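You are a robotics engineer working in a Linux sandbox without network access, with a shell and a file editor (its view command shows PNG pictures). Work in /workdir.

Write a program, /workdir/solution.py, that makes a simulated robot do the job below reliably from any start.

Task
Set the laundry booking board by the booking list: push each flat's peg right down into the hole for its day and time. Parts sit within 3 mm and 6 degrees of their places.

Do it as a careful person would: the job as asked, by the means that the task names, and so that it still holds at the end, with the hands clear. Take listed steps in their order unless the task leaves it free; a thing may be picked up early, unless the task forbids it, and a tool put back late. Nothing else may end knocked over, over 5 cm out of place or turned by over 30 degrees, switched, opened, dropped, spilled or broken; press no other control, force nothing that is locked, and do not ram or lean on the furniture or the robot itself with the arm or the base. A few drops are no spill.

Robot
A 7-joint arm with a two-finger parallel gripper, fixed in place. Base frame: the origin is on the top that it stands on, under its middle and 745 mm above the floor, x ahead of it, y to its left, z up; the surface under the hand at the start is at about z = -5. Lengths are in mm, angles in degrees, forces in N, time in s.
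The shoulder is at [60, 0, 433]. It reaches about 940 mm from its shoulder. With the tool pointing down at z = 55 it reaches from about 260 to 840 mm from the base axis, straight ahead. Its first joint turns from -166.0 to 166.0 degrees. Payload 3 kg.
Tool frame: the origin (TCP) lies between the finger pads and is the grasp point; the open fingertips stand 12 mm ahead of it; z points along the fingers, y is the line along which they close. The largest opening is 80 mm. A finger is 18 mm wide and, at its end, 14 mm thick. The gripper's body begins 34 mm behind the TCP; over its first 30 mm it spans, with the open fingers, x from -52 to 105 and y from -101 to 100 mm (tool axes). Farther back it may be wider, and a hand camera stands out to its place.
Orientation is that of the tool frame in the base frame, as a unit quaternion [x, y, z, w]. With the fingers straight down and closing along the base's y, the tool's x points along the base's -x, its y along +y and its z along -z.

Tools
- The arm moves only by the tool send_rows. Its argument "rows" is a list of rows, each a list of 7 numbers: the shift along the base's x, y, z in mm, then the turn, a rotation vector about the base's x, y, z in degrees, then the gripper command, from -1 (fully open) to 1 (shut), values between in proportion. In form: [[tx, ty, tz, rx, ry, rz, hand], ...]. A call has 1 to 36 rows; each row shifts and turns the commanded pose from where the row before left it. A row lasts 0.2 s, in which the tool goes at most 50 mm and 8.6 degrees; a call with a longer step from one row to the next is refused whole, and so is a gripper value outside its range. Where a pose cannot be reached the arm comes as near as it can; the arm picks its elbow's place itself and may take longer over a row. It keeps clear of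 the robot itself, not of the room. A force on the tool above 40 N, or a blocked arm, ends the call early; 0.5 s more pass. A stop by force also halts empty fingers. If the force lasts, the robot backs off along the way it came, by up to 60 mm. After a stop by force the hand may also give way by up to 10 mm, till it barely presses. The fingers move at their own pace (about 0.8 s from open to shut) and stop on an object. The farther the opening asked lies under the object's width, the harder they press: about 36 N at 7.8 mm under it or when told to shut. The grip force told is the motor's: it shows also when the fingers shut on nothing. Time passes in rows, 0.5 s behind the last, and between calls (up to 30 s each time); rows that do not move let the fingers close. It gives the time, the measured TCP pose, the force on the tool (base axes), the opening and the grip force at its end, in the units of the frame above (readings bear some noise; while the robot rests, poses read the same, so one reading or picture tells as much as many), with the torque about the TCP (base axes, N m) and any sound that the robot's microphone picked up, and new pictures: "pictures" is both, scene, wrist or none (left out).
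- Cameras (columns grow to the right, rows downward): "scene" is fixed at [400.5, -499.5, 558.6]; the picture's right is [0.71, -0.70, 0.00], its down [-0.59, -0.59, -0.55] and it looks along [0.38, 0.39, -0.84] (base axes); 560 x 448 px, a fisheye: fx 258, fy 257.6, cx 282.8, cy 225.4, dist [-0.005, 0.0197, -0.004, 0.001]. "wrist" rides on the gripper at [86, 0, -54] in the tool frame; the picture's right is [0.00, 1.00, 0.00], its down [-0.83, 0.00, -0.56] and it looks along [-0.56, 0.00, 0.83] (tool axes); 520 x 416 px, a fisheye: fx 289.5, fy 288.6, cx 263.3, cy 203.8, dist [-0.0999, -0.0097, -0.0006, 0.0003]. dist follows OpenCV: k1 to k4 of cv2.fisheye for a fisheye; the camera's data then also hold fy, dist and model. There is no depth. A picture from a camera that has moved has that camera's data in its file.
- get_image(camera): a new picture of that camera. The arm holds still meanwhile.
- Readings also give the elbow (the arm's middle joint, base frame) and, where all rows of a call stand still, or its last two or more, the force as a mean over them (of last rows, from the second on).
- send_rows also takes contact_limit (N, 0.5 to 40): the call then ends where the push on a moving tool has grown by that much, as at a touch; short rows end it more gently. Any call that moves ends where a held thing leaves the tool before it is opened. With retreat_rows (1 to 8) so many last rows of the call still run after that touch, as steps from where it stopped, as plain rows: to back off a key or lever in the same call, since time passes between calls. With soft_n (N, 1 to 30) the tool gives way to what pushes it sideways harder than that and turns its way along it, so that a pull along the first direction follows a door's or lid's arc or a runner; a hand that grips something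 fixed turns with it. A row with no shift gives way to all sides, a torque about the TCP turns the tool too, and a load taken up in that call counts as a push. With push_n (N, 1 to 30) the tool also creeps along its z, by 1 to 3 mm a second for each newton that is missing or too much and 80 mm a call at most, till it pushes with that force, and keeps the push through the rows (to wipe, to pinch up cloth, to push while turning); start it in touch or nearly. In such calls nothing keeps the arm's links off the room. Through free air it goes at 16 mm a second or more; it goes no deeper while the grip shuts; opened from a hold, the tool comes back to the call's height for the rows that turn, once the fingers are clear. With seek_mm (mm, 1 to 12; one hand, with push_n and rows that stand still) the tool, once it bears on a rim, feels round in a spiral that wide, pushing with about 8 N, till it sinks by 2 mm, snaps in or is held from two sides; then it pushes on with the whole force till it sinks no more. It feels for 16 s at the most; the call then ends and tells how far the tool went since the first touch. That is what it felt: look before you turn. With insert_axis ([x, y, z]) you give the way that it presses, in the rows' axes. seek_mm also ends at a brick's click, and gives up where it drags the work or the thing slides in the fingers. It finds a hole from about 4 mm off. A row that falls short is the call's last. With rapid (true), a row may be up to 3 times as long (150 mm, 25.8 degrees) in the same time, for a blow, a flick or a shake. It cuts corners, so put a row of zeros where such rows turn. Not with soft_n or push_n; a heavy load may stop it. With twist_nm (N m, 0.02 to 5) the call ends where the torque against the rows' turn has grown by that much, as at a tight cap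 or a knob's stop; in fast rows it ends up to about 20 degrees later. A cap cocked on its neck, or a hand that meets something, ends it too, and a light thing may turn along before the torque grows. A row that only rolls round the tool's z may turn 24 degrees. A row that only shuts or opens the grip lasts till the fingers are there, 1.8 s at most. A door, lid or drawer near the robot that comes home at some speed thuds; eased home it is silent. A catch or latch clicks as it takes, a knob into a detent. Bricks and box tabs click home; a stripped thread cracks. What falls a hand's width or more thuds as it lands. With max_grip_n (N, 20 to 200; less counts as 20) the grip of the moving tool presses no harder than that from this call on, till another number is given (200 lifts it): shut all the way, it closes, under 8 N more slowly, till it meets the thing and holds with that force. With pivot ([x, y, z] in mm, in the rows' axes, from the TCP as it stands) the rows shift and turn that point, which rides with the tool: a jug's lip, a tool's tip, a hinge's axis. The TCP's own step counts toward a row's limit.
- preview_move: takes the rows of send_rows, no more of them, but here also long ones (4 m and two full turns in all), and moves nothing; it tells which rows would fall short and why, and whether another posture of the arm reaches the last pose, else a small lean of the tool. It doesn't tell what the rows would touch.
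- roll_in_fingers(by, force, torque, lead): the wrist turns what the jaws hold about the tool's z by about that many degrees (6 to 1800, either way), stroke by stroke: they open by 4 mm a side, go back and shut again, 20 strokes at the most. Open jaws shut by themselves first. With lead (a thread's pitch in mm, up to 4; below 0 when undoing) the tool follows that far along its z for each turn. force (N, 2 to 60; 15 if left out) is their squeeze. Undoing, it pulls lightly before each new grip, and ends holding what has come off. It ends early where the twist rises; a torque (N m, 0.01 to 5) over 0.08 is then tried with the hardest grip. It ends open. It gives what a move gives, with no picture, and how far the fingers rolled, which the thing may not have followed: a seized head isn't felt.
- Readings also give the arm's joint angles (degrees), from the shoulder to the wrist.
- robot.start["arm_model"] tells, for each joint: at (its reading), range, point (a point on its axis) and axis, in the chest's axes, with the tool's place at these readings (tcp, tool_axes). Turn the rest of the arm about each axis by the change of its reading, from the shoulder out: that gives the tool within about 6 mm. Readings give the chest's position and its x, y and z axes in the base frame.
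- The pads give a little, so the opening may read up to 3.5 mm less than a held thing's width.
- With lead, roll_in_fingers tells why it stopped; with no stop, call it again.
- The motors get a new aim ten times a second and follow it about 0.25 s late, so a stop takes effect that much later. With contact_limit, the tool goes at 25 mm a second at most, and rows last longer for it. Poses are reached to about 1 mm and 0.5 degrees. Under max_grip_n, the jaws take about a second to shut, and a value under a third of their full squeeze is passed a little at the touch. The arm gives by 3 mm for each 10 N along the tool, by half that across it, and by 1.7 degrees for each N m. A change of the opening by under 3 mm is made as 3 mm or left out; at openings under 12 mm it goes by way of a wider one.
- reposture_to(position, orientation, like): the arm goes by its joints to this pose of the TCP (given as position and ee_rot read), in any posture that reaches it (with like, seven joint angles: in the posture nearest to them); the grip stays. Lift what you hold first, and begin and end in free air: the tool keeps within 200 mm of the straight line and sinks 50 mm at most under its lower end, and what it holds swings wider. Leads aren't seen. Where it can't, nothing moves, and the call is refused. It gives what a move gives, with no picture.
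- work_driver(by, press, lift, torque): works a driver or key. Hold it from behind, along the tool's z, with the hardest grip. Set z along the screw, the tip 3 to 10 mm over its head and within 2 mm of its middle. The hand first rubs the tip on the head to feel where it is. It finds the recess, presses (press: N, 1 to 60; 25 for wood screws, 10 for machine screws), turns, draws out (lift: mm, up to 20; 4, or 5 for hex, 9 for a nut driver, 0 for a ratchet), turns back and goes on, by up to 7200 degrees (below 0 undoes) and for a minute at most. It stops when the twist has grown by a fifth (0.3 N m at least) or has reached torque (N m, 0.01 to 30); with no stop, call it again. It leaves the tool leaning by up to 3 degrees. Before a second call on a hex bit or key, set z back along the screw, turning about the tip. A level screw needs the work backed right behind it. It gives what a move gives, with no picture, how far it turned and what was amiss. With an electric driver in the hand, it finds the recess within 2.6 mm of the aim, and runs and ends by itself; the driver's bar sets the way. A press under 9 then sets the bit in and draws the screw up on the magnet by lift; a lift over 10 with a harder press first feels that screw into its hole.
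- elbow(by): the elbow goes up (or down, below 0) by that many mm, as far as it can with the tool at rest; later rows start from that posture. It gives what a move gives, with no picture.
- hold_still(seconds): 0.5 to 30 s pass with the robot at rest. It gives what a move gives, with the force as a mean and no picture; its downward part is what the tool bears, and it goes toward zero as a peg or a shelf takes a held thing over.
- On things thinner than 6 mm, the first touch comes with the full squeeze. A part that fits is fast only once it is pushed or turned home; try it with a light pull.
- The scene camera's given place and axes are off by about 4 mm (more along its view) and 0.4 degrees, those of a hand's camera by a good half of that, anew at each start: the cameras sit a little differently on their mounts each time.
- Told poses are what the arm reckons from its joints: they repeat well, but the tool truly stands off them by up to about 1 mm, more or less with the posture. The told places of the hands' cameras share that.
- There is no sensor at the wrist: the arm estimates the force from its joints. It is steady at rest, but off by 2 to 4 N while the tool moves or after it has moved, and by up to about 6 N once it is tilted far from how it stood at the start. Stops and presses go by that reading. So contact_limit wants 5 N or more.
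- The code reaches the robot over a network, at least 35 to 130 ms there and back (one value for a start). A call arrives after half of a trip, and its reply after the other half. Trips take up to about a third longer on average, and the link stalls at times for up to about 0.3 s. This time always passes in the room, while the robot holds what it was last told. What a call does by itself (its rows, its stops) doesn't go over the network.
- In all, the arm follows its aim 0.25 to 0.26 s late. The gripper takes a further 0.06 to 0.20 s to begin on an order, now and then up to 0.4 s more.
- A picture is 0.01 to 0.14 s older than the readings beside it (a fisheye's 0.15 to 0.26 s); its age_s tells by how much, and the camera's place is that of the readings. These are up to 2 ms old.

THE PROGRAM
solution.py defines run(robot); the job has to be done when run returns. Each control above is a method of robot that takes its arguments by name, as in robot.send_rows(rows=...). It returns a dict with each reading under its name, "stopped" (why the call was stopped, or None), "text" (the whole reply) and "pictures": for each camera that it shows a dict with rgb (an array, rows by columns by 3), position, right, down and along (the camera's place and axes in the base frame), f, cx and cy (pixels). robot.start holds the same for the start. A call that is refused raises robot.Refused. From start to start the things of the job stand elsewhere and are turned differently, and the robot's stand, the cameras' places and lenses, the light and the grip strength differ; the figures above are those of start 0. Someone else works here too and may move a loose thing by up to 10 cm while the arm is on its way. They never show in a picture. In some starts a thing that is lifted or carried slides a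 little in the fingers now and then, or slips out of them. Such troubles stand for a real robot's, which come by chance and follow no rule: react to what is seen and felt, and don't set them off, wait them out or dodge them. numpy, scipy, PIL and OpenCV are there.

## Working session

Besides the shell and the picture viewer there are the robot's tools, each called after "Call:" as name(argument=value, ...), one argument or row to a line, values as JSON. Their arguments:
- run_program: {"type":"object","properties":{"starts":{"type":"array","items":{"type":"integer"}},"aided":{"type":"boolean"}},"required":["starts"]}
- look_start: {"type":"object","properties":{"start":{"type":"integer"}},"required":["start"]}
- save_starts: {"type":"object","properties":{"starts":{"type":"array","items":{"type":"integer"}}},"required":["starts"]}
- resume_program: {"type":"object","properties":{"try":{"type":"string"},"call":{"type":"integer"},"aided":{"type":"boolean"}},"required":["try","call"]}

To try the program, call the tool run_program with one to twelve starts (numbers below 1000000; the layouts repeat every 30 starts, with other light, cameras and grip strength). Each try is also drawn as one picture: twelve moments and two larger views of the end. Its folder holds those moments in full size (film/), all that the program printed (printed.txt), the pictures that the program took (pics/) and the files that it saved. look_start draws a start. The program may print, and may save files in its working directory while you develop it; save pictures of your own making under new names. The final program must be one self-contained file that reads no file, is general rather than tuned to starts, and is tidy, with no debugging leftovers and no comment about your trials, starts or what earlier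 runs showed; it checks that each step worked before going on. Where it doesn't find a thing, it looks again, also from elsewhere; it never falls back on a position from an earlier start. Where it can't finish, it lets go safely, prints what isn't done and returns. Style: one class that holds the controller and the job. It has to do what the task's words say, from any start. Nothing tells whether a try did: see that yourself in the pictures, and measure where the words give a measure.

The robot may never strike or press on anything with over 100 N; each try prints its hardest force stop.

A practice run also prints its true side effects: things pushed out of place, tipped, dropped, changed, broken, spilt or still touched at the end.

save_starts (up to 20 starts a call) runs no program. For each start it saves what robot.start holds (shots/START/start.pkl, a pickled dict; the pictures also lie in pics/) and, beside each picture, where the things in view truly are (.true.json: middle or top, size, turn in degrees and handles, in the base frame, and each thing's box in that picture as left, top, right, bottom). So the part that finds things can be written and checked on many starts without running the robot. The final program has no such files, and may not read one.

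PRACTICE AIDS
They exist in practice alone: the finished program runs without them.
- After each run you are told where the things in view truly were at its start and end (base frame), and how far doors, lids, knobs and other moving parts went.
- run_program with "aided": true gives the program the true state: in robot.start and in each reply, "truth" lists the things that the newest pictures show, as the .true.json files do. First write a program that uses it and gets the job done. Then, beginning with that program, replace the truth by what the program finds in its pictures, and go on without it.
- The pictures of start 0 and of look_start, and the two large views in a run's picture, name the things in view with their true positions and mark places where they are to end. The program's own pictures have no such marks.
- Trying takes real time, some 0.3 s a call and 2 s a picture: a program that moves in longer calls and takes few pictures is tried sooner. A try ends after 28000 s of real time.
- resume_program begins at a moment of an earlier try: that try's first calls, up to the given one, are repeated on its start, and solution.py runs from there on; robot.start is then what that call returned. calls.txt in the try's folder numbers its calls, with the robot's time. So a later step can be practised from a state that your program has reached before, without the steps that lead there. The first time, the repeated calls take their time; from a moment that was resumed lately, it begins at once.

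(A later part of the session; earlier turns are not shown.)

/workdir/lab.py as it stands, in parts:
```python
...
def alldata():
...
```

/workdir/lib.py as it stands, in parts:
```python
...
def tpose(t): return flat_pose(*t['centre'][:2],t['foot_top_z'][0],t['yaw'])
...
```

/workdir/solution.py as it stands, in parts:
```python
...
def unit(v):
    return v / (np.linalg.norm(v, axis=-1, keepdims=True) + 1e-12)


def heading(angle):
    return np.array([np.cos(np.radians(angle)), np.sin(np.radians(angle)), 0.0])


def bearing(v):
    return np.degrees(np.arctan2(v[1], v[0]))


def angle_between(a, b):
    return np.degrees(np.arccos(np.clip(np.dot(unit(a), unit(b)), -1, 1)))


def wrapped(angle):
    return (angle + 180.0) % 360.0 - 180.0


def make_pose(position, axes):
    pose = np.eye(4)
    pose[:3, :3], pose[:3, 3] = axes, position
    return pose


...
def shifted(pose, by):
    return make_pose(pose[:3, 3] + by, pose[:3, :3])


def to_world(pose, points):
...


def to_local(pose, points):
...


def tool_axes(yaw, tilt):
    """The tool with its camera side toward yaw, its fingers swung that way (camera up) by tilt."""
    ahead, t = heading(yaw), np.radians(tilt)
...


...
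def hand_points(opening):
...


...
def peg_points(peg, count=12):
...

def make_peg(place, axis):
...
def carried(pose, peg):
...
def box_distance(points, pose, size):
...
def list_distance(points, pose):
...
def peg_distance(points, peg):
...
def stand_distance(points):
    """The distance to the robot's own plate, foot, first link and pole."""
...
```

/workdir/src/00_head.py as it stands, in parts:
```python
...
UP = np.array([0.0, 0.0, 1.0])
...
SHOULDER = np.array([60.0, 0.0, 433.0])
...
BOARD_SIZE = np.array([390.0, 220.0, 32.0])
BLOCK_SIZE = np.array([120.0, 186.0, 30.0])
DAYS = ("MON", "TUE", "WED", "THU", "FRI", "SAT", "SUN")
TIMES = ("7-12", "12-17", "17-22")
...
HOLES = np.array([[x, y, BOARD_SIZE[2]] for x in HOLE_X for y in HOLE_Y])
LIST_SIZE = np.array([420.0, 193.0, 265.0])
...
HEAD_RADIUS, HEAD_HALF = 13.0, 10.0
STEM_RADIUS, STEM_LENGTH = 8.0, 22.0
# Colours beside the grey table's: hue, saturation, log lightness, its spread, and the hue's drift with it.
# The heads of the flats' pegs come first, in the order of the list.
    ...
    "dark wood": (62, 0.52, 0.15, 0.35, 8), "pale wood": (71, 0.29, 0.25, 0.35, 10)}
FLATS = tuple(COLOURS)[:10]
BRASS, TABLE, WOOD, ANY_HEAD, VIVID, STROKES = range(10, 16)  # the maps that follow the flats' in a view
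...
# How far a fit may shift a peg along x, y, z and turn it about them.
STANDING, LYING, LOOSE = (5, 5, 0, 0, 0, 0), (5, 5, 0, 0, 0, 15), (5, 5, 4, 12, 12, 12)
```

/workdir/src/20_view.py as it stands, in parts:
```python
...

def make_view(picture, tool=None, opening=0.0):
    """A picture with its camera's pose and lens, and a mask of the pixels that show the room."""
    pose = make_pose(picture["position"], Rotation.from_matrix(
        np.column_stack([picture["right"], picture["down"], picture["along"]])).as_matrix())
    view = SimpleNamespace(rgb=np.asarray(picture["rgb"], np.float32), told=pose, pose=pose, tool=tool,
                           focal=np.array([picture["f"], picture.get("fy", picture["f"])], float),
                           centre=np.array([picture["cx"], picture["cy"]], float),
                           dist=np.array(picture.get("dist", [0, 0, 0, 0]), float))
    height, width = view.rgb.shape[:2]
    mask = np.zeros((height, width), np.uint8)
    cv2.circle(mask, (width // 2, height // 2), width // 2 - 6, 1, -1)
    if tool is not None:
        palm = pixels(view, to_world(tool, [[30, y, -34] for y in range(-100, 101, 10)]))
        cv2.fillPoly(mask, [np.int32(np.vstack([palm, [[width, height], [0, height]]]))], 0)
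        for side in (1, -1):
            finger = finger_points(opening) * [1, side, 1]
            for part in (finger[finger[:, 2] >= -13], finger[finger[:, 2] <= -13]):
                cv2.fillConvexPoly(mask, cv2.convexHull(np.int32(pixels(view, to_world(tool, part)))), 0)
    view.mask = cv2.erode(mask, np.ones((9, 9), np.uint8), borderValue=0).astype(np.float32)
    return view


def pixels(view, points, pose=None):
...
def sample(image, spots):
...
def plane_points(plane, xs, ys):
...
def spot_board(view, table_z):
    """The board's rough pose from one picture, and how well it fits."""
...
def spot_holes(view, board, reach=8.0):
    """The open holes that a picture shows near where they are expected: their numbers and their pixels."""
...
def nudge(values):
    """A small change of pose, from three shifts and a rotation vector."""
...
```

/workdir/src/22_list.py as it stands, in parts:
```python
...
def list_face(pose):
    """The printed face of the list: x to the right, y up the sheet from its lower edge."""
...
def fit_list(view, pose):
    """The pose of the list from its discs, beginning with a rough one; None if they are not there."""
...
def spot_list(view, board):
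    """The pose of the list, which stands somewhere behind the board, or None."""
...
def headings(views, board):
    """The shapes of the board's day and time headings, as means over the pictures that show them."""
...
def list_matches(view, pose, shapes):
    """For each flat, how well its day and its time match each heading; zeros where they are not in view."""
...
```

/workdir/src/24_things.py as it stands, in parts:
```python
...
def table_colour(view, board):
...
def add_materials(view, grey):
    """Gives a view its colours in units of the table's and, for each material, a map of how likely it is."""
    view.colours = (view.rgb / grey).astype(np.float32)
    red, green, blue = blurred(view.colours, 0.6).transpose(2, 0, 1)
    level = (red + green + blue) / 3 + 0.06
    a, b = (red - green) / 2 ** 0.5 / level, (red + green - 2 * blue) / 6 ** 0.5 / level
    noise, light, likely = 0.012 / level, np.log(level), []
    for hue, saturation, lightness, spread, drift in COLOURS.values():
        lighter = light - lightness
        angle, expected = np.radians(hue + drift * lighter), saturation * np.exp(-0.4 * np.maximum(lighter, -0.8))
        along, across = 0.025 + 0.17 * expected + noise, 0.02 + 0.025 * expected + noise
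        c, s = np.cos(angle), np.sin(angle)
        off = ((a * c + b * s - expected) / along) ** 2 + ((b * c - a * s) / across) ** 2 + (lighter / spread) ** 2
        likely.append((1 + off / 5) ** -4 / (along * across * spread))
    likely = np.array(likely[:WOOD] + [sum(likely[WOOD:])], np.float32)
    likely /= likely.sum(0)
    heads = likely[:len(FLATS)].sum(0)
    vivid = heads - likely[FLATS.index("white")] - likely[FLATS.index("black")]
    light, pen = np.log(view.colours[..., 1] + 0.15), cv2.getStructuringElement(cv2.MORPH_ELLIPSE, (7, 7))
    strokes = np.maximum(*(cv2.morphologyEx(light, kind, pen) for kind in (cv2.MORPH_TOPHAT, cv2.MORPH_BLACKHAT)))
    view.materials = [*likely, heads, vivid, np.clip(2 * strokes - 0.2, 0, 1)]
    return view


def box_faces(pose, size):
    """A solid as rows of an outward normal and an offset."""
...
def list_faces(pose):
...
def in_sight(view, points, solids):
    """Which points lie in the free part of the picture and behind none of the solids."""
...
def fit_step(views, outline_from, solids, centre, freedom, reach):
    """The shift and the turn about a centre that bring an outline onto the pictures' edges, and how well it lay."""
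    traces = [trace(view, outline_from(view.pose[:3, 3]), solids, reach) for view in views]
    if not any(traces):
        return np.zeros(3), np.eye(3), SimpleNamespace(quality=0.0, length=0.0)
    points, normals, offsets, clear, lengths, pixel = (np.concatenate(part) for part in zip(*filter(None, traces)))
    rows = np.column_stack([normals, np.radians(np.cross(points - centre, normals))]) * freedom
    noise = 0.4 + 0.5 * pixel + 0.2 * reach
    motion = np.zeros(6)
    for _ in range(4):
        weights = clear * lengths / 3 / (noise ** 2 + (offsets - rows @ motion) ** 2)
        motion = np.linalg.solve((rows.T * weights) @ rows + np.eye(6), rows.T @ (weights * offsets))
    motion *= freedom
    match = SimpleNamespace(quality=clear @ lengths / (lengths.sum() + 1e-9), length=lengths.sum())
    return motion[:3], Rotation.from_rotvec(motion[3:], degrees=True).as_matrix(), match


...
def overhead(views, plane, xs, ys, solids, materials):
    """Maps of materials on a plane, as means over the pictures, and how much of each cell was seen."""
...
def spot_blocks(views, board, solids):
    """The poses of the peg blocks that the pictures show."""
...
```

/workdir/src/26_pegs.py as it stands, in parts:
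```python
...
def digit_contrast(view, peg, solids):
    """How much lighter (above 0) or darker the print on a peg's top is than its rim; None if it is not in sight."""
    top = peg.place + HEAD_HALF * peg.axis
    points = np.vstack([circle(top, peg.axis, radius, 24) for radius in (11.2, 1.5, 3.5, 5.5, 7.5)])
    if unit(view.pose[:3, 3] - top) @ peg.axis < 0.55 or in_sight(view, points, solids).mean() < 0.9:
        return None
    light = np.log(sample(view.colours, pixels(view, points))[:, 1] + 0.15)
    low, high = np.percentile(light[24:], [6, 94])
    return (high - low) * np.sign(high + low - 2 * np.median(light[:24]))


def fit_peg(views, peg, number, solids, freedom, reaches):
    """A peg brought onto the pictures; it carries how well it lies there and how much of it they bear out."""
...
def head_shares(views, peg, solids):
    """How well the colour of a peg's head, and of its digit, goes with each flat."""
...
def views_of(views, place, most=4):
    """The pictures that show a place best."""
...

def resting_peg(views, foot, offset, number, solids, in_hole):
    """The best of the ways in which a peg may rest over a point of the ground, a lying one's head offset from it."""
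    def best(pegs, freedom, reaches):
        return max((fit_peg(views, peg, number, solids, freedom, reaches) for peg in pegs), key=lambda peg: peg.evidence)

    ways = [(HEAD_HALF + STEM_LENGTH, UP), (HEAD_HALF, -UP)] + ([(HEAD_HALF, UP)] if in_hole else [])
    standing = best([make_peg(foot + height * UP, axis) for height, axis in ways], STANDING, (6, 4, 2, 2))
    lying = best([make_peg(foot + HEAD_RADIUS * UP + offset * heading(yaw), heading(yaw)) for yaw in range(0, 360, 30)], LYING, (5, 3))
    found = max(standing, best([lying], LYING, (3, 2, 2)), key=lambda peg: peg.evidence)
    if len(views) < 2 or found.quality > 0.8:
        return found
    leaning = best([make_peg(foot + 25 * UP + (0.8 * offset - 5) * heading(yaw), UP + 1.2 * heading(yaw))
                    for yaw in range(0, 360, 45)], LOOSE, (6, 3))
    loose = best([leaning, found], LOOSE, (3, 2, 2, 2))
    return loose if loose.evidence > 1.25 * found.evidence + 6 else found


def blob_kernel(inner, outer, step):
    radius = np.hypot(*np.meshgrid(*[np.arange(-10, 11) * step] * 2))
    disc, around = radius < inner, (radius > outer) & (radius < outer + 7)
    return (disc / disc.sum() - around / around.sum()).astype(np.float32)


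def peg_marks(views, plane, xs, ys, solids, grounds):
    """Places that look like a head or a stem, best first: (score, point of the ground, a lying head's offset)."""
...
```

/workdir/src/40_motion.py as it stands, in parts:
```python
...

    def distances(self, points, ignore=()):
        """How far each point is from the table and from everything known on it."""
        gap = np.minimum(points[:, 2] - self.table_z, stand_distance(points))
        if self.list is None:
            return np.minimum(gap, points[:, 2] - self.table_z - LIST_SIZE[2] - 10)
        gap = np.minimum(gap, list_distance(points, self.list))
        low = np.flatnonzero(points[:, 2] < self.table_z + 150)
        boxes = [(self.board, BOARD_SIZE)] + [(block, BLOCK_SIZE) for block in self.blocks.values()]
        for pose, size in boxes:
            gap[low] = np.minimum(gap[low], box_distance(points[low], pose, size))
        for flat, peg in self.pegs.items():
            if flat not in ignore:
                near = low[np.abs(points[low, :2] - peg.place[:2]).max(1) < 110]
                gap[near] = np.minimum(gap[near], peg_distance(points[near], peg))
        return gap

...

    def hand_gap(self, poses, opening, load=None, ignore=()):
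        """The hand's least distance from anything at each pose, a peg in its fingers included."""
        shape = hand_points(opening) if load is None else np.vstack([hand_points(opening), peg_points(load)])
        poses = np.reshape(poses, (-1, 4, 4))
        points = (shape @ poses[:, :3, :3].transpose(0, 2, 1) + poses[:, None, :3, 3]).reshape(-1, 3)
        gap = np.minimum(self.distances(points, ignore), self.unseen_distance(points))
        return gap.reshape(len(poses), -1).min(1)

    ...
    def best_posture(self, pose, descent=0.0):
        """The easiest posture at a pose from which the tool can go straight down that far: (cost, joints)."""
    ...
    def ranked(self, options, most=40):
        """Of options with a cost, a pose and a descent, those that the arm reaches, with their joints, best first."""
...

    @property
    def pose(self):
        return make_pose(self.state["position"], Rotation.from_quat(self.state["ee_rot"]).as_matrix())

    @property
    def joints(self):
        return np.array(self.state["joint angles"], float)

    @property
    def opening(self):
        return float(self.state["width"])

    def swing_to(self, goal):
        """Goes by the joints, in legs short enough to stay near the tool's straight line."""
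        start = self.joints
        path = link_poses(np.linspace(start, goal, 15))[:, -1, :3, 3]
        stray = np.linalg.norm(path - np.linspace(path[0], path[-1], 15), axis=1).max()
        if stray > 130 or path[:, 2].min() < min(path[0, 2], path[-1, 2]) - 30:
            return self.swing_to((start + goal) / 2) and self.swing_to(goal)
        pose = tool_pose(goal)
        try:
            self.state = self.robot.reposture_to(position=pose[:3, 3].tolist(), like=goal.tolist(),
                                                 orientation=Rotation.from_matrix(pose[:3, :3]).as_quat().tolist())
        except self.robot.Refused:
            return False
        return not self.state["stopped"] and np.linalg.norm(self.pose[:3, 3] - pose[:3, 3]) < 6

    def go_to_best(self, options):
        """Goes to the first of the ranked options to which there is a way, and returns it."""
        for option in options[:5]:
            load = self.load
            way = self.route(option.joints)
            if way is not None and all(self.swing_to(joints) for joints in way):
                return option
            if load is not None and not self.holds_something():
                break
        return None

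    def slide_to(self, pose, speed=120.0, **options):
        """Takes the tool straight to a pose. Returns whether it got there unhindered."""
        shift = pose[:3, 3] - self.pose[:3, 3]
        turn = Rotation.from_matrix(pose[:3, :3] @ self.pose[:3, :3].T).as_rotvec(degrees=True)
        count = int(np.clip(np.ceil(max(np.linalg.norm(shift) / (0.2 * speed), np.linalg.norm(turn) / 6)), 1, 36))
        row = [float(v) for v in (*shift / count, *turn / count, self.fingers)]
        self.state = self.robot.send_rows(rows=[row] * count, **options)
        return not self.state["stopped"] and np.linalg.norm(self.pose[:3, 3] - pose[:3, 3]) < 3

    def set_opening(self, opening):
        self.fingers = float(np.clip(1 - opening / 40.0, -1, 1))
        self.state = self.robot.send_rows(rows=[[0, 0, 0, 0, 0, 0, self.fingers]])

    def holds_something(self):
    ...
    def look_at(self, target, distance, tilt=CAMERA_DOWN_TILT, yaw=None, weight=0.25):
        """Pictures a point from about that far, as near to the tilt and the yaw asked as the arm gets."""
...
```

```bash
cd /workdir && python - <<'E'
s=open('src/00_head.py').read()
a=s.index("# Colours beside"); b=s.index("FLATS = tuple")
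s=s[:a]+'''# Colours beside the grey table's: hue, its drift with the light, saturation and log lightness with their spreads.
# The heads of the flats' pegs come first, in the order of the list.
COLOURS = {
    "red": (33, 1, 1.1, 0.25, -0.3, 0.55), "yellow": (77, 8, 0.85, 0.15, 0.0, 0.42),
    "blue": (-104, -4, 0.8, 0.24, -0.4, 0.55), "green": (144, 5, 0.72, 0.18, -0.3, 0.6),
    "white": (78, 10, 0.07, 0.05, 0.5, 0.35), "orange": (52, 9, 0.97, 0.21, 0.0, 0.43),
    "black": (55, 7, 0.12, 0.16, -1.6, 0.6), "pink": (19, -10, 0.4, 0.1, 0.1, 0.4),
    "purple": (-55, -10, 0.55, 0.18, -0.5, 0.55), "brown": (50, 7, 0.72, 0.14, -0.7, 0.6),
    "brass": (68, 10, 0.9, 0.14, -0.45, 0.52), "table": (0, 0, 0.0, 0.025, -0.1, 0.42),
    "dark wood": (62, 8, 0.52, 0.09, 0.15, 0.35), "pale wood": (71, 10, 0.29, 0.07, 0.25, 0.35)}
'''+s[b:]
s=s.replace('''STANDING, LYING, LOOSE = (5, 5, 0, 0, 0, 0), (5, 5, 0, 0, 0, 15), (5, 5, 4, 12, 12, 12)
''','''STANDING, LYING, LOOSE, HELD = (5, 5, 0, 0, 0, 0), (5, 5, 0, 0, 0, 15), (5, 5, 4, 12, 12, 12), (3, 0.3, 3, 0.3, 8, 0.3)

HOVER = 55.0                                  # how far above a grasp or a release the hand stops to look
TOUCH, PUSH = 8.0, 10.0                       # the force that ends a descent, and the one that seats a peg
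MAP_X, MAP_Y = np.arange(-840, 840, 6.0), np.arange(-720, 660, 6.0)  # the map of the table, about the board
SURVEY = [(-380, 120), (-380, -100), (-230, 0), (0, -230), (230, 0), (380, -100), (380, 120)]
FAR_SURVEY = [(400, 290), (480, -280), (200, -340), (-200, -340), (-480, -280), (-400, 290)]
''')
open('src/00_head.py','w').write(s)

s=open('src/24_things.py').read()
s=s.replace("for hue, saturation, lightness, spread, drift in COLOURS.values():","for hue, drift, saturation, spread, lightness, shading in COLOURS.values():")
s=s.replace("along, across = 0.025 + 0.17 * expected + noise, 0.02","along, across = spread + noise, 0.02")
s=s.replace("(lighter / spread) ** 2","(lighter / shading) ** 2").replace("(along * across * spread)","(along * across * shading)")
s=s.replace('''    light, pen = np.log(view.colours[..., 1] + 0.15), cv2.getStructuringElement(cv2.MORPH_ELLIPSE, (7, 7))
    strokes = np.maximum(*(cv2.morphologyEx(light, kind, pen) for kind in (cv2.MORPH_TOPHAT, cv2.MORPH_BLACKHAT)))
''','''    pen = cv2.getStructuringElement(cv2.MORPH_ELLIPSE, (7, 7))
    strokes = np.maximum(cv2.morphologyEx(np.log(view.colours.min(2) + 0.2), cv2.MORPH_TOPHAT, pen),
                         cv2.morphologyEx(np.log(view.colours.max(2) + 0.2), cv2.MORPH_BLACKHAT, pen))
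''')
open('src/24_things.py','w').write(s)

s=open('src/20_view.py').read()
s=s.replace("def make_view(picture, tool=None, opening=0.0):","def make_view(picture, tool=None, opening=0.0, mount=np.eye(4)):")
s=s.replace("told=pose, pose=pose, tool=tool,","told=pose, pose=pose @ mount, tool=tool,")
s+='''def fit_board(views, board, mount, reach, whole=False):
    """The board's pose from its holes and how many of them fit; with whole, its height and the camera's mount too."""
    seen = [spot_holes(view, board, reach) for view in views]
    spread = np.concatenate([[20, 20, 6 * whole, 0, 0, 5], whole * np.array([3, 3, 3, 0.5, 0.5, 0.5]),
                             np.full(3 * len(views), 0.35 * whole)])
    free = spread > 0

    def unpack(values):
        change = np.zeros(len(spread))
        change[free] = values * spread[free]
        return board @ nudge(change), mount @ nudge(change[6:]), change[12:].reshape(-1, 3)

    def misses(values):
        pose, seat, sways = unpack(values)
        return np.vstack([pixels(view, to_world(pose, HOLES[numbers]), shifted(view.told @ seat, sway)) - spots
                          for view, sway, (numbers, spots) in zip(views, sways, seen)])

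    values = least_squares(lambda v: np.append(misses(v) / 0.3, v), np.zeros(free.sum()), loss="soft_l1").x
    return *unpack(values)[:2], int((np.linalg.norm(misses(values), axis=1) < (1.0 if whole else 2.5)).sum())


'''
open('src/20_view.py','w').write(s)

s=open('src/26_pegs.py').read()
s=s.replace("light = np.log(sample(view.colours, pixels(view, points))[:, 1] + 0.15)","light = np.log(sample(view.colours, pixels(view, points)).mean(1) + 0.15)")
a=s.index("def resting_peg"); b=s.index("def blob_kernel")
s=s[:a]+s[b:]
s+='''def freedom_of(peg):
    return STANDING if abs(peg.axis[2]) > 0.9999 else LYING if abs(peg.axis[2]) < 1e-6 else LOOSE


def overlap(peg, other):
    return peg_distance(peg.place - np.outer([-5, 5, 15, 26], peg.axis), other).min() < 4


'''
open('src/26_pegs.py','w').write(s)
E
cat > src/28_grasps.py <<'E'
# ---------------------------------------------------------------------------------------------- grasps

def rest_pose(load, yaw, lean):
    """The tool's pose that sets a held peg on the origin, its axis that far from the upright (None: as it hangs)."""
    hang = np.degrees(np.arctan2(load.axis[0], -load.axis[2]))
    axes = tool_axes(yaw, lean if abs(load.axis[1]) > 0.7 else wrapped(hang + lean))
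    lowest = (peg_points(load, 36) @ axes[2]).min()
    return make_pose(-lowest * UP - axes @ load.place * [1, 1, 0], axes)


def ways_down(load, opening):
    """How a held peg can be set on flat ground, best first, each with the grasps that it will still need."""
    if abs(load.axis[1]) > 0.7:
        leans = [(0, 2, 0)]
    else:
        leans = [(0, 1, 0), (180, 3, 0)] + [(side * (90 + off), 2, abs(off)) for side in (1, -1) for off in (0, 5, 10, -5, -10)]
    ways, hand = [], hand_points(opening)
    for lean, grasps, cost in leans:
        pose = rest_pose(load, 0, lean)
        gap = (hand @ pose[2, :3]).min() + pose[2, 3]
        if gap > 1.5:
            ways.append(SimpleNamespace(lean=lean, grasps=grasps, cost=100 * grasps + cost + 30 / gap))
    return sorted(ways, key=lambda way: way.cost)


def fits_hole(load):
    return load.axis[2] < -np.cos(np.radians(22)) and -4 < load.place[2] < 14


def grasps_for(peg):
    """The grasps of a peg, without regard to what is about it; their cost tells how much is left to do after them."""
    side, grips = bearing(peg.axis), []  # yaws, tilts, the width gripped, the tool's place along the axis and off it
    if peg.axis[2] > 0.97:
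        grips.append((range(0, 360, 15), (0, 12, -12, 20, 35, 50), 2 * HEAD_RADIUS, (5,), (0,)))
    elif peg.axis[2] < -0.97:
        grips.append((range(0, 360, 15), (0, 56, 60, 64), 2 * STEM_RADIUS, (-22,), (3, 5)))
        grips.append((range(0, 360, 15), (-34, 52), 2 * HEAD_RADIUS, (-8,), (3,)))
    else:
        tilts = (0, 12, -12, 25, -25, -32, -36, 38, 47, 51, 55)
        grips.append(((side, side + 180), tilts, 2 * HEAD_RADIUS, (0, 4), (0, 4, 6, 8)))
        grips.append((side + np.array([-12, 12, 168, 192]), (0, 12, -12, 25), 2 * HEAD_RADIUS, (0,), (4, 7)))
        grips.append(((side, side + 180), (0, 12, -12, 25), 2 * STEM_RADIUS, (-21,), (4, 7)))
        if abs(peg.axis[2]) < 0.2:
            grips.append((side + np.array([90, 270, 82, 98, 262, 278]), (0, 12, -12, 25), 2 * HEAD_HALF + STEM_LENGTH, (-11,), (4, 7)))
    grasps = []
    for yaws, tilts, width, alongs, offs in grips:
        for tilt, along, off in itertools.product(tilts, alongs, offs):
            for yaw in yaws:
                axes = tool_axes(yaw, tilt)
                back = axes[:, 2] @ peg.axis * peg.axis - axes[:, 2]
                pose = make_pose(peg.place + along * peg.axis + off * unit(back) * (np.linalg.norm(back) > 0.05), axes)
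                load = carried(np.linalg.inv(pose), peg)
                askew = np.degrees(np.arcsin(min(abs(load.axis[1]), np.hypot(load.axis[0], load.axis[2]))))
                load.axis = unit(load.axis * ([0, 1, 0] if abs(load.axis[1]) > 0.7 else [1, 0, 1]))
                load.place[1] = -along * load.axis[1]
                if yaw == yaws[0] or abs(peg.axis[2]) <= 0.97:
                    ways = ways_down(load, width + 12)
                if fits_hole(load) or ways:
                    cost = 0.6 * abs(angle_between(load.axis, -UP)) if fits_hole(load) else ways[0].cost
                    grasps.append(SimpleNamespace(grip=pose, load=load, width=width, cost=cost + 0.15 * off ** 2 + 2 * askew))
    return grasps


E
cat > src/30_class.py <<'E'
class Stuck(Exception):
    """The job cannot go on."""


class BookingJob:
    """The robot's controller, what it knows of the table, and the job."""

    def __init__(self, robot):
        self.robot, self.state = robot, robot.start
        self.random = np.random.default_rng(0)
        self.fingers = -1.0
        self.load = None            # the peg in the fingers, in the tool's frame
        self.mount = np.eye(4)      # how the hand camera sits beside its told place
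        self.grey = None
        self.table_z = -2.5
        self.unknown = LIST_SIZE[2] + 10  # the height up to which things may stand that are not known yet
        self.board = self.list = self.map = self.off_table = None
        self.blocks, self.pegs, self.holes, self.views = [], {}, {}, []
        self.surveys = 0
        self.failures = dict.fromkeys(FLATS, 0)

E
python - <<'E'
s=open('/workdir/src/40_motion.py').read()
a=s.index("    def distances"); b=s.index("    def hand_gap")
s=s[:a]+'''    @property
    def boxes(self):
        return ([] if self.board is None else [(self.board, BOARD_SIZE)]) + [(block, BLOCK_SIZE) for block in self.blocks]

    @property
    def solids(self):
        return [box_faces(pose, size) for pose, size in self.boxes] + ([] if self.list is None else [list_faces(self.list)])

    def distances(self, points, ignore=()):
        """How far each point is from the table and from everything known on it."""
        gap = np.minimum(points[:, 2] - self.table_z - self.unknown, stand_distance(points))
        if self.list is not None:
            gap = np.minimum(gap, list_distance(points, self.list))
        low = np.flatnonzero(points[:, 2] < self.table_z + 150)
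        for pose, size in self.boxes:
            gap[low] = np.minimum(gap[low], box_distance(points[low], pose, size))
        for flat, peg in self.pegs.items():
            if flat not in ignore:
                near = low[np.abs(points[low, :2] - peg.place[:2]).max(1) < 110]
                gap[near] = np.minimum(gap[near], peg_distance(points[near], peg))
        return gap

    def beyond_table(self, points):
        """How far points lie outside (above 0) or inside the part of the table that has been seen."""
        if self.map is None:
            return np.zeros(len(points))
        x, y, _ = to_local(self.map, points).T
        step = MAP_X[1] - MAP_X[0]
        return self.off_table[np.clip((y - MAP_Y[0]) / step + 0.5, 0, len(MAP_Y) - 1).astype(int),
                              np.clip((x - MAP_X[0]) / step + 0.5, 0, len(MAP_X) - 1).astype(int)]

    def unseen_distance(self, points):
        """The distance to the space beyond the work table, where there may be things that were not looked at."""
        return np.maximum(points[:, 2] - self.table_z - 300, 130 - self.beyond_table(points))

    def ground(self, points):
        """The height over the table of what a peg would rest on at each point; below 0 where none can be."""
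        points = points * [1, 1, 0] + self.table_z * UP
        height = sum(size[2] * (box_distance(points, pose, size) < 0) for pose, size in self.boxes)
        barred = (list_distance(points, self.list) < 0) | (stand_distance(points + 88 * UP) < 0) | (self.beyond_table(points) > 30)
        return np.where(barred, -1, height)

'''+s[b:]
a=s.index("    def slide_to"); b=s.index("    def set_opening")
s=s[:a]+'''    def glide(self, legs, **options):
        """Takes the tool along straight legs, each a pose and a speed. Returns whether it got there unhindered."""
        rows, start = [], self.pose
        for pose, speed in legs:
            shift = pose[:3, 3] - start[:3, 3]
            turn = Rotation.from_matrix(pose[:3, :3] @ start[:3, :3].T).as_rotvec(degrees=True)
            count = int(max(np.ceil(np.linalg.norm(shift) / (0.2 * speed)), np.ceil(np.linalg.norm(turn) / 5), 1))
            rows += [[float(v) for v in (*shift / count, *turn / count, self.fingers)]] * count
            start = pose
        for first in range(0, len(rows), 36):
            self.state = self.robot.send_rows(rows=rows[first:first + 36], **options)
            if self.state["stopped"]:
                return False
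        return np.linalg.norm(self.pose[:3, 3] - start[:3, 3]) < 3

    def rise(self, by=HOVER):
        return self.glide([(shifted(self.pose, min(by, 12) * UP), 30), (shifted(self.pose, by * UP), 110)])

'''+s[b:]
open('/workdir/src/40_motion.py','w').write(s)
E
cat > src/50_see.py <<'E'
    # ------------------------------------------------------------------------------------------ seeing

    def picture(self):
        picture = self.robot.get_image(camera="wrist")["pictures"]["wrist"]
        view = make_view(picture, self.pose, self.opening, self.mount)
        return view if self.grey is None else add_materials(view, self.grey)

    def look_over(self, spots, distance):
        """Pictures of points of the table, given in the board's frame."""
        views = (self.look_at(to_world(self.board, [x, y, 0]), distance) for x, y in spots)
        return [view for view in views if view is not None]

    def find_board(self):
        """Finds the board roughly, looking about until a picture from above bears it out."""
        pictures = self.robot.start["pictures"]
        first = [make_view(pictures["scene"]), self.first_view] if self.board is None else []
        guesses = sorted((spot_board(view, self.table_z) for view in first), key=lambda guess: -guess[0])
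        targets = [pose[:3, 3] for _, pose in guesses] or [self.board[:3, 3]]
        targets += [480 * heading(angle) for angle in (0, 50, 100, -50, -100)]
        for target in targets:
            for _ in range(3):
                view = self.look_at(target * [1, 1, 0] + (self.table_z + BOARD_SIZE[2]) * UP, 430)
                value, pose = (0, None) if view is None else spot_board(view, self.table_z)
                if value < 0.3:
                    break
                above, target = np.linalg.norm((pose[:3, 3] - target)[:2]) < 120, pose[:3, 3]
                board, _, count = fit_board([view], pose, self.mount, 12)
                if above and count + len(self.seated()) >= 18 and count >= 8:
                    self.board = board
                    return view
        raise Stuck("the board was not found")

    def find_list(self):
        """Finds the list, and returns the picture that shows it."""
        face_on = bearing(self.board[:3, 0]) - 90
        for x, distance, tilt in ((0, 390, -15), (0, 470, 0), (120, 400, -15), (-120, 400, -15)):
            view = self.look_at(to_world(self.board, [x, 225, 130]), distance, tilt, face_on, weight=1)
            pose = None if view is None else spot_list(view, self.board)
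            if pose is not None:
                self.list = pose
                return view
        raise Stuck("the list was not found")

    def calibrate(self, views):
        """Measures the board, the table's height and the camera's seat on the holes. Returns the close pictures."""
        yaw, close = bearing(self.board[:3, 0]), []
        for distance in (220, 260):
            for tilt, turn in ((0, -90), (45, 90), (0, 90), (45, -90)):
                close.append(self.look_at(to_world(self.board, [20, -15, BOARD_SIZE[2]]), distance, tilt, yaw + turn))
            close = [view for view in close if view is not None]
            for reach in (12, 6, 3):
                self.board, self.mount, count = fit_board(views + close, self.board, self.mount, reach, whole=True)
                for view in views + close:
                    view.pose = view.told @ self.mount
            self.list[2, 3] = self.table_z = self.board[2, 3]
            if count > 70:
                return close
        raise Stuck("the board's holes could not be measured")

    def read_list(self, view, board_views):
        """Reads each flat's day and time, as the board's headings that its words look like."""
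        total, yaw = np.zeros((len(FLATS), len(DAYS) + len(TIMES))), bearing(self.board[:3, 0])
        for x, distance in ((-90, 300), (90, 300), (0, 350), (0, 260), (None, None)):
            shapes, pose = headings(board_views, self.board), None if view is None else fit_list(view, self.list)
            if shapes is not None and pose is not None:
                self.list = pose
                total += list_matches(view, pose, shapes)
                days, times = total[:, :len(DAYS)], total[:, len(DAYS):]
                holes = days.argmax(1) * len(TIMES) + times.argmax(1)
                lead = min(np.diff(np.sort(part, 1)[:, -2:]).min() for part in (days, times))
                if lead > 0.1 and min(days.max(1).min(), times.max(1).min()) > 0.6 and len(set(holes)) == len(FLATS):
                    self.holes = dict(zip(FLATS, holes))
                    return
            if x is not None:
                again = self.look_at(to_world(self.board, [x - 40, 20, BOARD_SIZE[2]]), distance - 60)
                board_views = board_views + ([] if again is None else [again])
                view = self.look_at(to_world(list_face(self.list), [x, 135, 0]), distance, -15, yaw - 90, weight=1)
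        raise Stuck("the list could not be read")

    def map_table(self, views):
        """Maps the table near the job's things, as the distance to its edge."""
        points, step = plane_points(self.board, MAP_X, MAP_Y).reshape(-1, 3), MAP_X[1] - MAP_X[0]
        maps, _ = overhead(views, self.board, MAP_X, MAP_Y, self.solids, [TABLE, FLATS.index("white")])
        near = np.min([box_distance(points, pose, size) for pose, size in self.boxes + [(self.list, LIST_SIZE)]], 0)
        near = near.reshape(maps[0].shape)
        table = np.uint8(((maps.sum(0) > 0.5) & (near < 330)) | (near < 40))
        table = cv2.morphologyEx(table, cv2.MORPH_CLOSE, cv2.getStructuringElement(cv2.MORPH_ELLIPSE, (17, 17)))
        parts = cv2.connectedComponents(table)[1]
        table = np.uint8(parts == parts.flat[near.argmin()])
        self.map = self.board
        self.off_table = step * (cv2.distanceTransform(1 - table, cv2.DIST_L2, 5) - cv2.distanceTransform(table, cv2.DIST_L2, 5))

    def resting_peg(self, views, spot, offset, number):
        """The best of the ways in which a peg may rest at a spot, a lying one's head that far off it."""
        solids, ground = self.solids, max(self.ground(spot[None])[0], 0)
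        foot = spot * [1, 1, 0] + (self.table_z + ground) * UP

        def best(pegs, freedom, reaches):
            pegs = [fit_peg(views, peg, number, solids, freedom, reaches) for peg in pegs]
            for peg in pegs:
                sunk = -self.distances(peg_points(peg)[:24], FLATS).min() + 0 * self.unknown
                peg.evidence -= 5 * max(sunk - 2, 0)
            return max(pegs, key=lambda peg: peg.evidence)

        at_hole = np.linalg.norm(to_world(self.board, HOLES) - foot, axis=1).min() < 8
        ways = [(HEAD_HALF + STEM_LENGTH, UP), (HEAD_HALF, -UP)] + ([(HEAD_HALF, UP)] if at_hole or ground == BLOCK_SIZE[2] else [])
        standing = best([make_peg(foot + height * UP, axis) for height, axis in ways], STANDING, (6, 4, 2, 2))
        lying = best([make_peg(foot + HEAD_RADIUS * UP + offset * heading(yaw), heading(yaw)) for yaw in range(0, 360, 30)], LYING, (5, 3))
        found = max(standing, best([lying], LYING, (3, 2, 2)), key=lambda peg: peg.evidence)
        if len(views) < 2 or found.evidence > 50:
            return found
        leaning = best([make_peg(foot + 25 * UP + (0.8 * offset - 5) * heading(yaw), UP + 1.2 * heading(yaw))
                        for yaw in range(0, 360, 45)], LOOSE, (6, 3))
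        loose = best([leaning, found], LOOSE, (3, 2, 2, 2))
        tilted = min(angle_between(loose.axis, UP), angle_between(loose.axis, -UP), abs(angle_between(loose.axis, UP) - 90)) > 12
        return loose if tilted and loose.evidence > found.evidence + 7 else found

    def find_pegs(self, views):
        """Finds the pegs in the pictures, and tells them apart by their colours."""
        xs, ys, solids = np.arange(MAP_X[0], MAP_X[-1], 2.5)[60:-60], np.arange(MAP_Y[0], MAP_Y[-1], 2.5)[80:-80], self.solids
        grounds = self.ground(plane_points(self.board, xs, ys).reshape(-1, 3)).reshape(len(ys), len(xs))
        pool = [fit_peg(views_of(views, peg.place), peg, FLATS.index(flat), solids, freedom_of(peg), (3, 2, 2))
                for flat, peg in self.pegs.items()]
        tries = 0
        for _, spot, offset in peg_marks(views, self.board, xs, ys, solids, grounds):
            sure = [peg for peg in pool if peg.evidence > 38]
            if tries >= 30 or sum(not any(overlap(peg, other) for other in sure[:k]) for k, peg in enumerate(sure)) >= len(FLATS):
                break
            if not any(peg_distance(spot + np.outer([10, 20, 30], UP), peg).min() < 4 for peg in sure):
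                pool.append(self.resting_peg(views_of(views, spot + 20 * UP), spot, offset, ANY_HEAD))
                tries += 1
        distinct = []
        for peg in sorted(pool, key=lambda peg: -peg.evidence):
            if peg.evidence > 8 and not any(overlap(peg, other) for other in distinct):
                distinct.append(peg)
        worth = np.array([min(peg.evidence, 45) + 12 * np.log(head_shares(views_of(views, peg.place), peg, solids) + 0.01)
                          for peg in distinct]).reshape(-1, len(FLATS))
        self.pegs = {}
        for row, number in zip(*linear_sum_assignment(np.maximum(worth, 0), maximize=True)):
            if worth[row, number] > 10:
                peg, showing = distinct[row], views_of(views, distinct[row].place)
                self.pegs[FLATS[number]] = max(fit_peg(showing, peg, number, solids, freedom_of(peg), (3, 2, 2)),
                                               self.resting_peg(showing, peg.place, 0, number), key=lambda peg: peg.evidence)

    def survey(self, thorough=False):
        """Looks over the table, from other places each time, and finds everything on it anew."""
        self.unknown = max(self.unknown, 0)
        spots = np.array(SURVEY + (FAR_SURVEY if thorough else []), float)
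        if self.surveys:
            spots += self.random.uniform(-45, 45, spots.shape)
        self.surveys += 1
        if to_local(self.board, self.pose[:3, 3])[0] > 0:
            spots = spots * [-1, 1]
        views = self.look_over(spots, 320 if thorough else 370)
        over_board = self.look_over([(30, -20)], 370)
        board, _, count = fit_board(over_board + views[2:5], self.board, self.mount, 5)
        if count < 14 or np.abs(to_local(board, to_world(self.board, HOLES)) - HOLES).max() > 3:
            self.find_board()
            self.board = fit_board(self.look_over([(30, -20)], 280) + views, self.board, self.mount, 6)[0]
        self.views = views + over_board
        if all(fit_list(view, self.list) is None for view in self.views):
            self.find_list()
        self.blocks = spot_blocks(self.views, self.board, self.solids[:1] + self.solids[-1:])
        self.unknown = 0.0
        self.map_table(self.views)
        self.find_pegs(self.views)

    def confirm(self, flat, view):
        """Finds a peg again in a close picture, at or near its known place. Returns whether it is there."""
        number, known, solids = FLATS.index(flat), self.pegs[flat], self.solids
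        views = [view] + (views_of(self.views, known.place, 3) if freedom_of(known) == LOOSE else [])
        peg = fit_peg(views, known, number, solids, freedom_of(known), (5, 3, 2, 1.5))
        if peg.quality < 0.62:
            peg = max(peg, self.resting_peg(views, known.place, 0, number), key=lambda peg: peg.evidence - 8 * (peg.axis @ known.axis < 0.9))
        shares = head_shares([view], peg, solids)
        if peg.evidence < 10 or shares[number] < 0.2 * shares.max():
            return False
        self.pegs[flat] = peg
        return True

    def check_load(self, flat, view):
        """Measures how the peg sits in the fingers, and blanks it out of the picture."""
        own = SimpleNamespace(**{**vars(view), "pose": np.linalg.inv(view.tool) @ view.pose})
        load, number = self.load, FLATS.index(flat)
        best = fit_peg([own], load, number, [], HELD, (3, 2, 1.2, 1))
        if best.quality < 0.7:
            for turn, dx, dz in itertools.product((0, -20, 20), (0, -5, 5), (0, -5, 5)):
                guess = make_peg(load.place + [dx, 0, dz], Rotation.from_euler("y", turn, degrees=True).apply(load.axis))
                peg = fit_peg([own], guess, number, [], HELD, (4, 3, 2, 1.2, 1))
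                best = peg if peg.evidence > best.evidence + 4 else best
        if best.quality > 0.45 and abs(load.axis[1]) < 0.7:
            self.load = make_peg(best.place, best.axis * [1, 0, 1])
        hull = cv2.convexHull(np.int32(pixels(own, peg_points(self.load))))
        view.mask = cv2.erode(cv2.fillConvexPoly(view.mask.copy(), hull, 0), np.ones((5, 5), np.uint8))

E
cat > src/60_job.py <<'E'
    # ------------------------------------------------------------------------------------------ picking

    def seat(self, flat):
        """Where the middle of a flat's peg's head is when it is right down in its hole."""
        return to_world(self.board, HOLES[self.holes[flat]] + HEAD_HALF * UP)

    def seated(self):
        return [flat for flat, peg in self.pegs.items() if np.linalg.norm(peg.place - self.seat(flat)) < 4 and peg.axis[2] > 0.99]

    def approach_gap(self, grips, opening):
        """The least room that the open hand has on its way down to each of these grasps."""
        return np.min([self.hand_gap([shifted(grip, height * UP) for grip in grips], opening) for height in (0, 10, 24)], 0)

    def plan_pick(self, flat):
        """The grasps of a peg that the room about it and the arm allow, best first."""
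        grasps = sorted(grasps_for(self.pegs[flat]), key=lambda grasp: grasp.cost)
        for _, group in itertools.groupby(grasps, key=lambda grasp: grasp.cost // 100):
            group, options = list(group), []
            for spare in (14, 9, 6):
                for width in {grasp.width for grasp in group}:
                    alike = [grasp for grasp in group if grasp.width == width]
                    for grasp, gap in zip(alike, self.approach_gap([grasp.grip for grasp in alike], width + spare)):
                        if gap > 1.2:
                            cost = grasp.cost + 60 / gap + 4 * self.failures[flat] * self.random.random()
                            options.append(SimpleNamespace(**{**vars(grasp), "cost": cost}, gap=gap, opening=width + spare,
                                                           pose=shifted(grasp.grip, HOVER * UP), descent=HOVER))
            best = {option.grip.tobytes(): option for option in sorted(options, key=lambda option: -option.cost)}
            options = self.ranked(best.values())
            if options:
                return options
        return []

    def pick(self, flat):
        """Takes a peg and lifts it. Returns whether it is in the fingers; a peg that is not found is forgotten."""
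        if self.pegs[flat].axis[2] < 0.97 or self.failures[flat]:
            view = self.look_at(self.pegs[flat].place, 210)
            if view is not None and not self.confirm(flat, view):
                del self.pegs[flat]
                return False
        planned, options = self.pegs[flat], self.plan_pick(flat)
        grasp = self.go_to_best(options)
        if grasp is None:
            return False
        self.set_opening(grasp.opening)
        view = self.picture()
        in_view = in_sight(view, peg_points(planned), self.solids).mean() > 0.45 or planned.axis[2] > 0.97
        if in_view and not self.confirm(flat, view):
            del self.pegs[flat]
            return False
        peg = self.pegs[flat]
        turn = Rotation.from_euler("z", 0 if abs(peg.axis[2]) > 0.97 else bearing(peg.axis) - bearing(planned.axis), degrees=True)
        grip = make_pose(peg.place + turn.apply(grasp.grip[:3, 3] - planned.place), turn.as_matrix() @ grasp.grip[:3, :3])
        if angle_between(peg.axis, planned.axis) > 12 or np.linalg.norm(peg.place - planned.place) > 12 \
                or self.approach_gap([grip], grasp.opening)[0] < min(grasp.gap - 1, 2):
            return False
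        self.glide([(shifted(grip, (HOVER - 6) * UP), 50)])
        if not self.glide([(shifted(grip, 8 * UP), 25), (grip, 15)], contact_limit=TOUCH):
            self.rise(max(grip[2, 3] + HOVER - self.pose[2, 3], 1))
            return False
        self.set_opening(0)
        if not self.holds_something() or abs(self.opening - grasp.width) > 4.5:
            self.set_opening(grasp.opening)
            self.rise()
            return False
        self.load = grasp.load
        del self.pegs[flat]
        self.rise()
        return self.still_held(flat)

    def still_held(self, flat):
        """Whether the peg is still in the fingers; if so, how it sits there is measured, and the picture kept."""
        if self.holds_something():
            self.last_view = self.picture()
            self.check_load(flat, self.last_view)
            return True
        self.load = None
        return False

    # ------------------------------------------------------------------------------------------ setting down

    def free_spots(self, count=10):
        """Spots of bare table within easy reach, the nearest and roomiest first, each with a cost."""
        points = plane_points(self.map, MAP_X[::5], MAP_Y[::5]).reshape(-1, 3) * [1, 1, 0] + self.table_z * UP
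        room = np.minimum(self.distances(points + 140 * UP) - 45, -self.beyond_table(points) - 45)
        for pose, size in self.boxes + [(self.list, LIST_SIZE)]:
            room = np.minimum(room, box_distance(points, pose, size))
        for peg in self.pegs.values():
            room = np.minimum(room, np.linalg.norm((points - peg.place)[:, :2], axis=1) - 25)
        room = np.minimum(room, stand_distance(points + 88 * UP))
        reach = np.linalg.norm((points - SHOULDER)[:, :2], axis=1)
        cost = (0.04 * np.linalg.norm((points - self.pose[:3, 3])[:, :2], axis=1) + 0.4 * np.maximum(100 - room, 0)
                + 0.12 * np.maximum(np.abs(reach - 470) - 70, 0) + 0.1 * np.maximum(170 + self.beyond_table(points), 0))
        spots = []
        for k in np.argsort(cost):
            if room[k] > 50 and all(np.linalg.norm(points[k] - spot) > 70 for spot, _ in spots):
                spots.append((points[k], cost[k]))
            if len(spots) == count:
                break
        return spots

    def plan_rest(self):
        """Where and how the held peg can be set on the table so that it is easy to take again, best first."""
        opening, spots = self.opening + 12, self.free_spots()
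        for way in ways_down(self.load, opening):
            options = []
            for (spot, cost), yaw in itertools.product(spots, range(0, 360, 20)):
                grip = shifted(rest_pose(self.load, yaw, way.lean), spot)
                options.append(SimpleNamespace(grip=grip, yaw=yaw, spot=spot, lean=way.lean, cost=cost,
                                               pose=shifted(grip, 40 * UP), descent=40.0))
            raised = [shifted(option.grip, 6 * UP) for option in options]
            options = [option for option, gap in zip(options, self.hand_gap(raised, opening)) if gap > 7.4]
            options = [option for option in self.ranked(options) if self.easy_to_take(carried(option.grip, self.load))]
            if options:
                return options
        return []

    def easy_to_take(self, peg):
        if abs(peg.axis[2]) > 0.7:
            return True
        for yaw, tilt in ((bearing(-peg.axis), 51), (bearing(peg.axis), -32)):
            grip = make_pose(peg.place + 9 * UP, tool_axes(yaw, tilt))
            if self.hand_gap([grip], 44)[0] > 4 and self.best_posture(shifted(grip, HOVER * UP), HOVER) is not None:
                return True
        return False

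    def set_down(self, flat):
        """Sets the held peg on bare table, as near to upright as the grasp allows, and finds it there."""
        for _ in range(3):
            rest = self.go_to_best(self.plan_rest())
            if not self.still_held(flat):
                return
            if rest is not None and any(way.lean == rest.lean for way in ways_down(self.load, self.opening + 12)):
                break
        else:
            raise Stuck(f"no place was found to set the {flat} peg down")
        grip = shifted(rest_pose(self.load, rest.yaw, rest.lean), rest.spot)
        self.glide([(shifted(grip, 30 * UP), 50)])
        self.glide([(shifted(grip, 4 * UP), 25), (shifted(grip, -0.6 * UP), 6)], contact_limit=TOUCH)
        self.let_go(flat, 12)

    def let_go(self, flat, by):
        """Opens the fingers, takes the hand off the peg, and looks whether the peg has stayed."""
        held, peg = self.holds_something(), carried(self.pose, self.load)
        self.set_opening(max(self.opening, 2 * STEM_RADIUS) + by)
        self.load = None
        self.rise()
        ground = self.table_z + max(self.ground(peg.place[None])[0], 0)
        if held:
            upright = abs(peg.axis[2]) > 0.7
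            heights = (HEAD_RADIUS,) if not upright else (HEAD_HALF,) if peg.axis[2] < 0 else (HEAD_HALF, HEAD_HALF + STEM_LENGTH)
            height = min(heights, key=lambda height: abs(ground + height - peg.place[2]))
            self.pegs[flat] = make_peg([*peg.place[:2], ground + height], peg.axis * ([0, 0, 1] if upright else [1, 1, 0]))
            if not self.confirm(flat, self.picture()):
                del self.pegs[flat]

    # ------------------------------------------------------------------------------------------ pushing in

    def plan_insertion(self, flat):
        hole, options = self.seat(flat) - HEAD_HALF * UP, []
        for yaw in range(0, 360, 10):
            grip = shifted(rest_pose(self.load, yaw, 0), hole - STEM_LENGTH * UP)
            camera = to_local(self.board, to_world(grip, [55, 0, 0]))
            in_view = (np.linalg.norm((HOLES - camera)[:, :2], axis=1) < 80).sum()
            gap = self.hand_gap([shifted(grip, 5 * UP)], self.opening + 9)[0], self.hand_gap([grip], self.opening + 9)[0]
            if gap[1] > 0.5 and gap[0] > 2.5:
                options.append(SimpleNamespace(yaw=yaw, cost=40 / gap[0] + 12 / (1 + in_view),
                                               pose=shifted(grip, (HOVER + 2) * UP), descent=HOVER + 2))
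        return self.ranked(options)

    def depth(self):
        """How far the held peg's stem reaches under the board's top."""
        return self.board[2, 3] + BOARD_SIZE[2] + HEAD_HALF + STEM_LENGTH - carried(self.pose, self.load).place[2]

    def insert(self, flat):
        """Pushes the held peg right down into its hole. Returns False if it is still in the fingers."""
        for _ in range(3):
            above = self.go_to_best(self.plan_insertion(flat)) if fits_hole(self.load) else None
            if not self.still_held(flat):
                return True
            if above is None:
                return False
            board, _, count = fit_board([self.last_view], self.board, self.mount, 5)
            hole = to_world(board, HOLES[self.holes[flat]])
            if count < 2 or self.holes[flat] not in spot_holes(self.last_view, board, 3)[0]:
                return False
            if not fits_hole(self.load):
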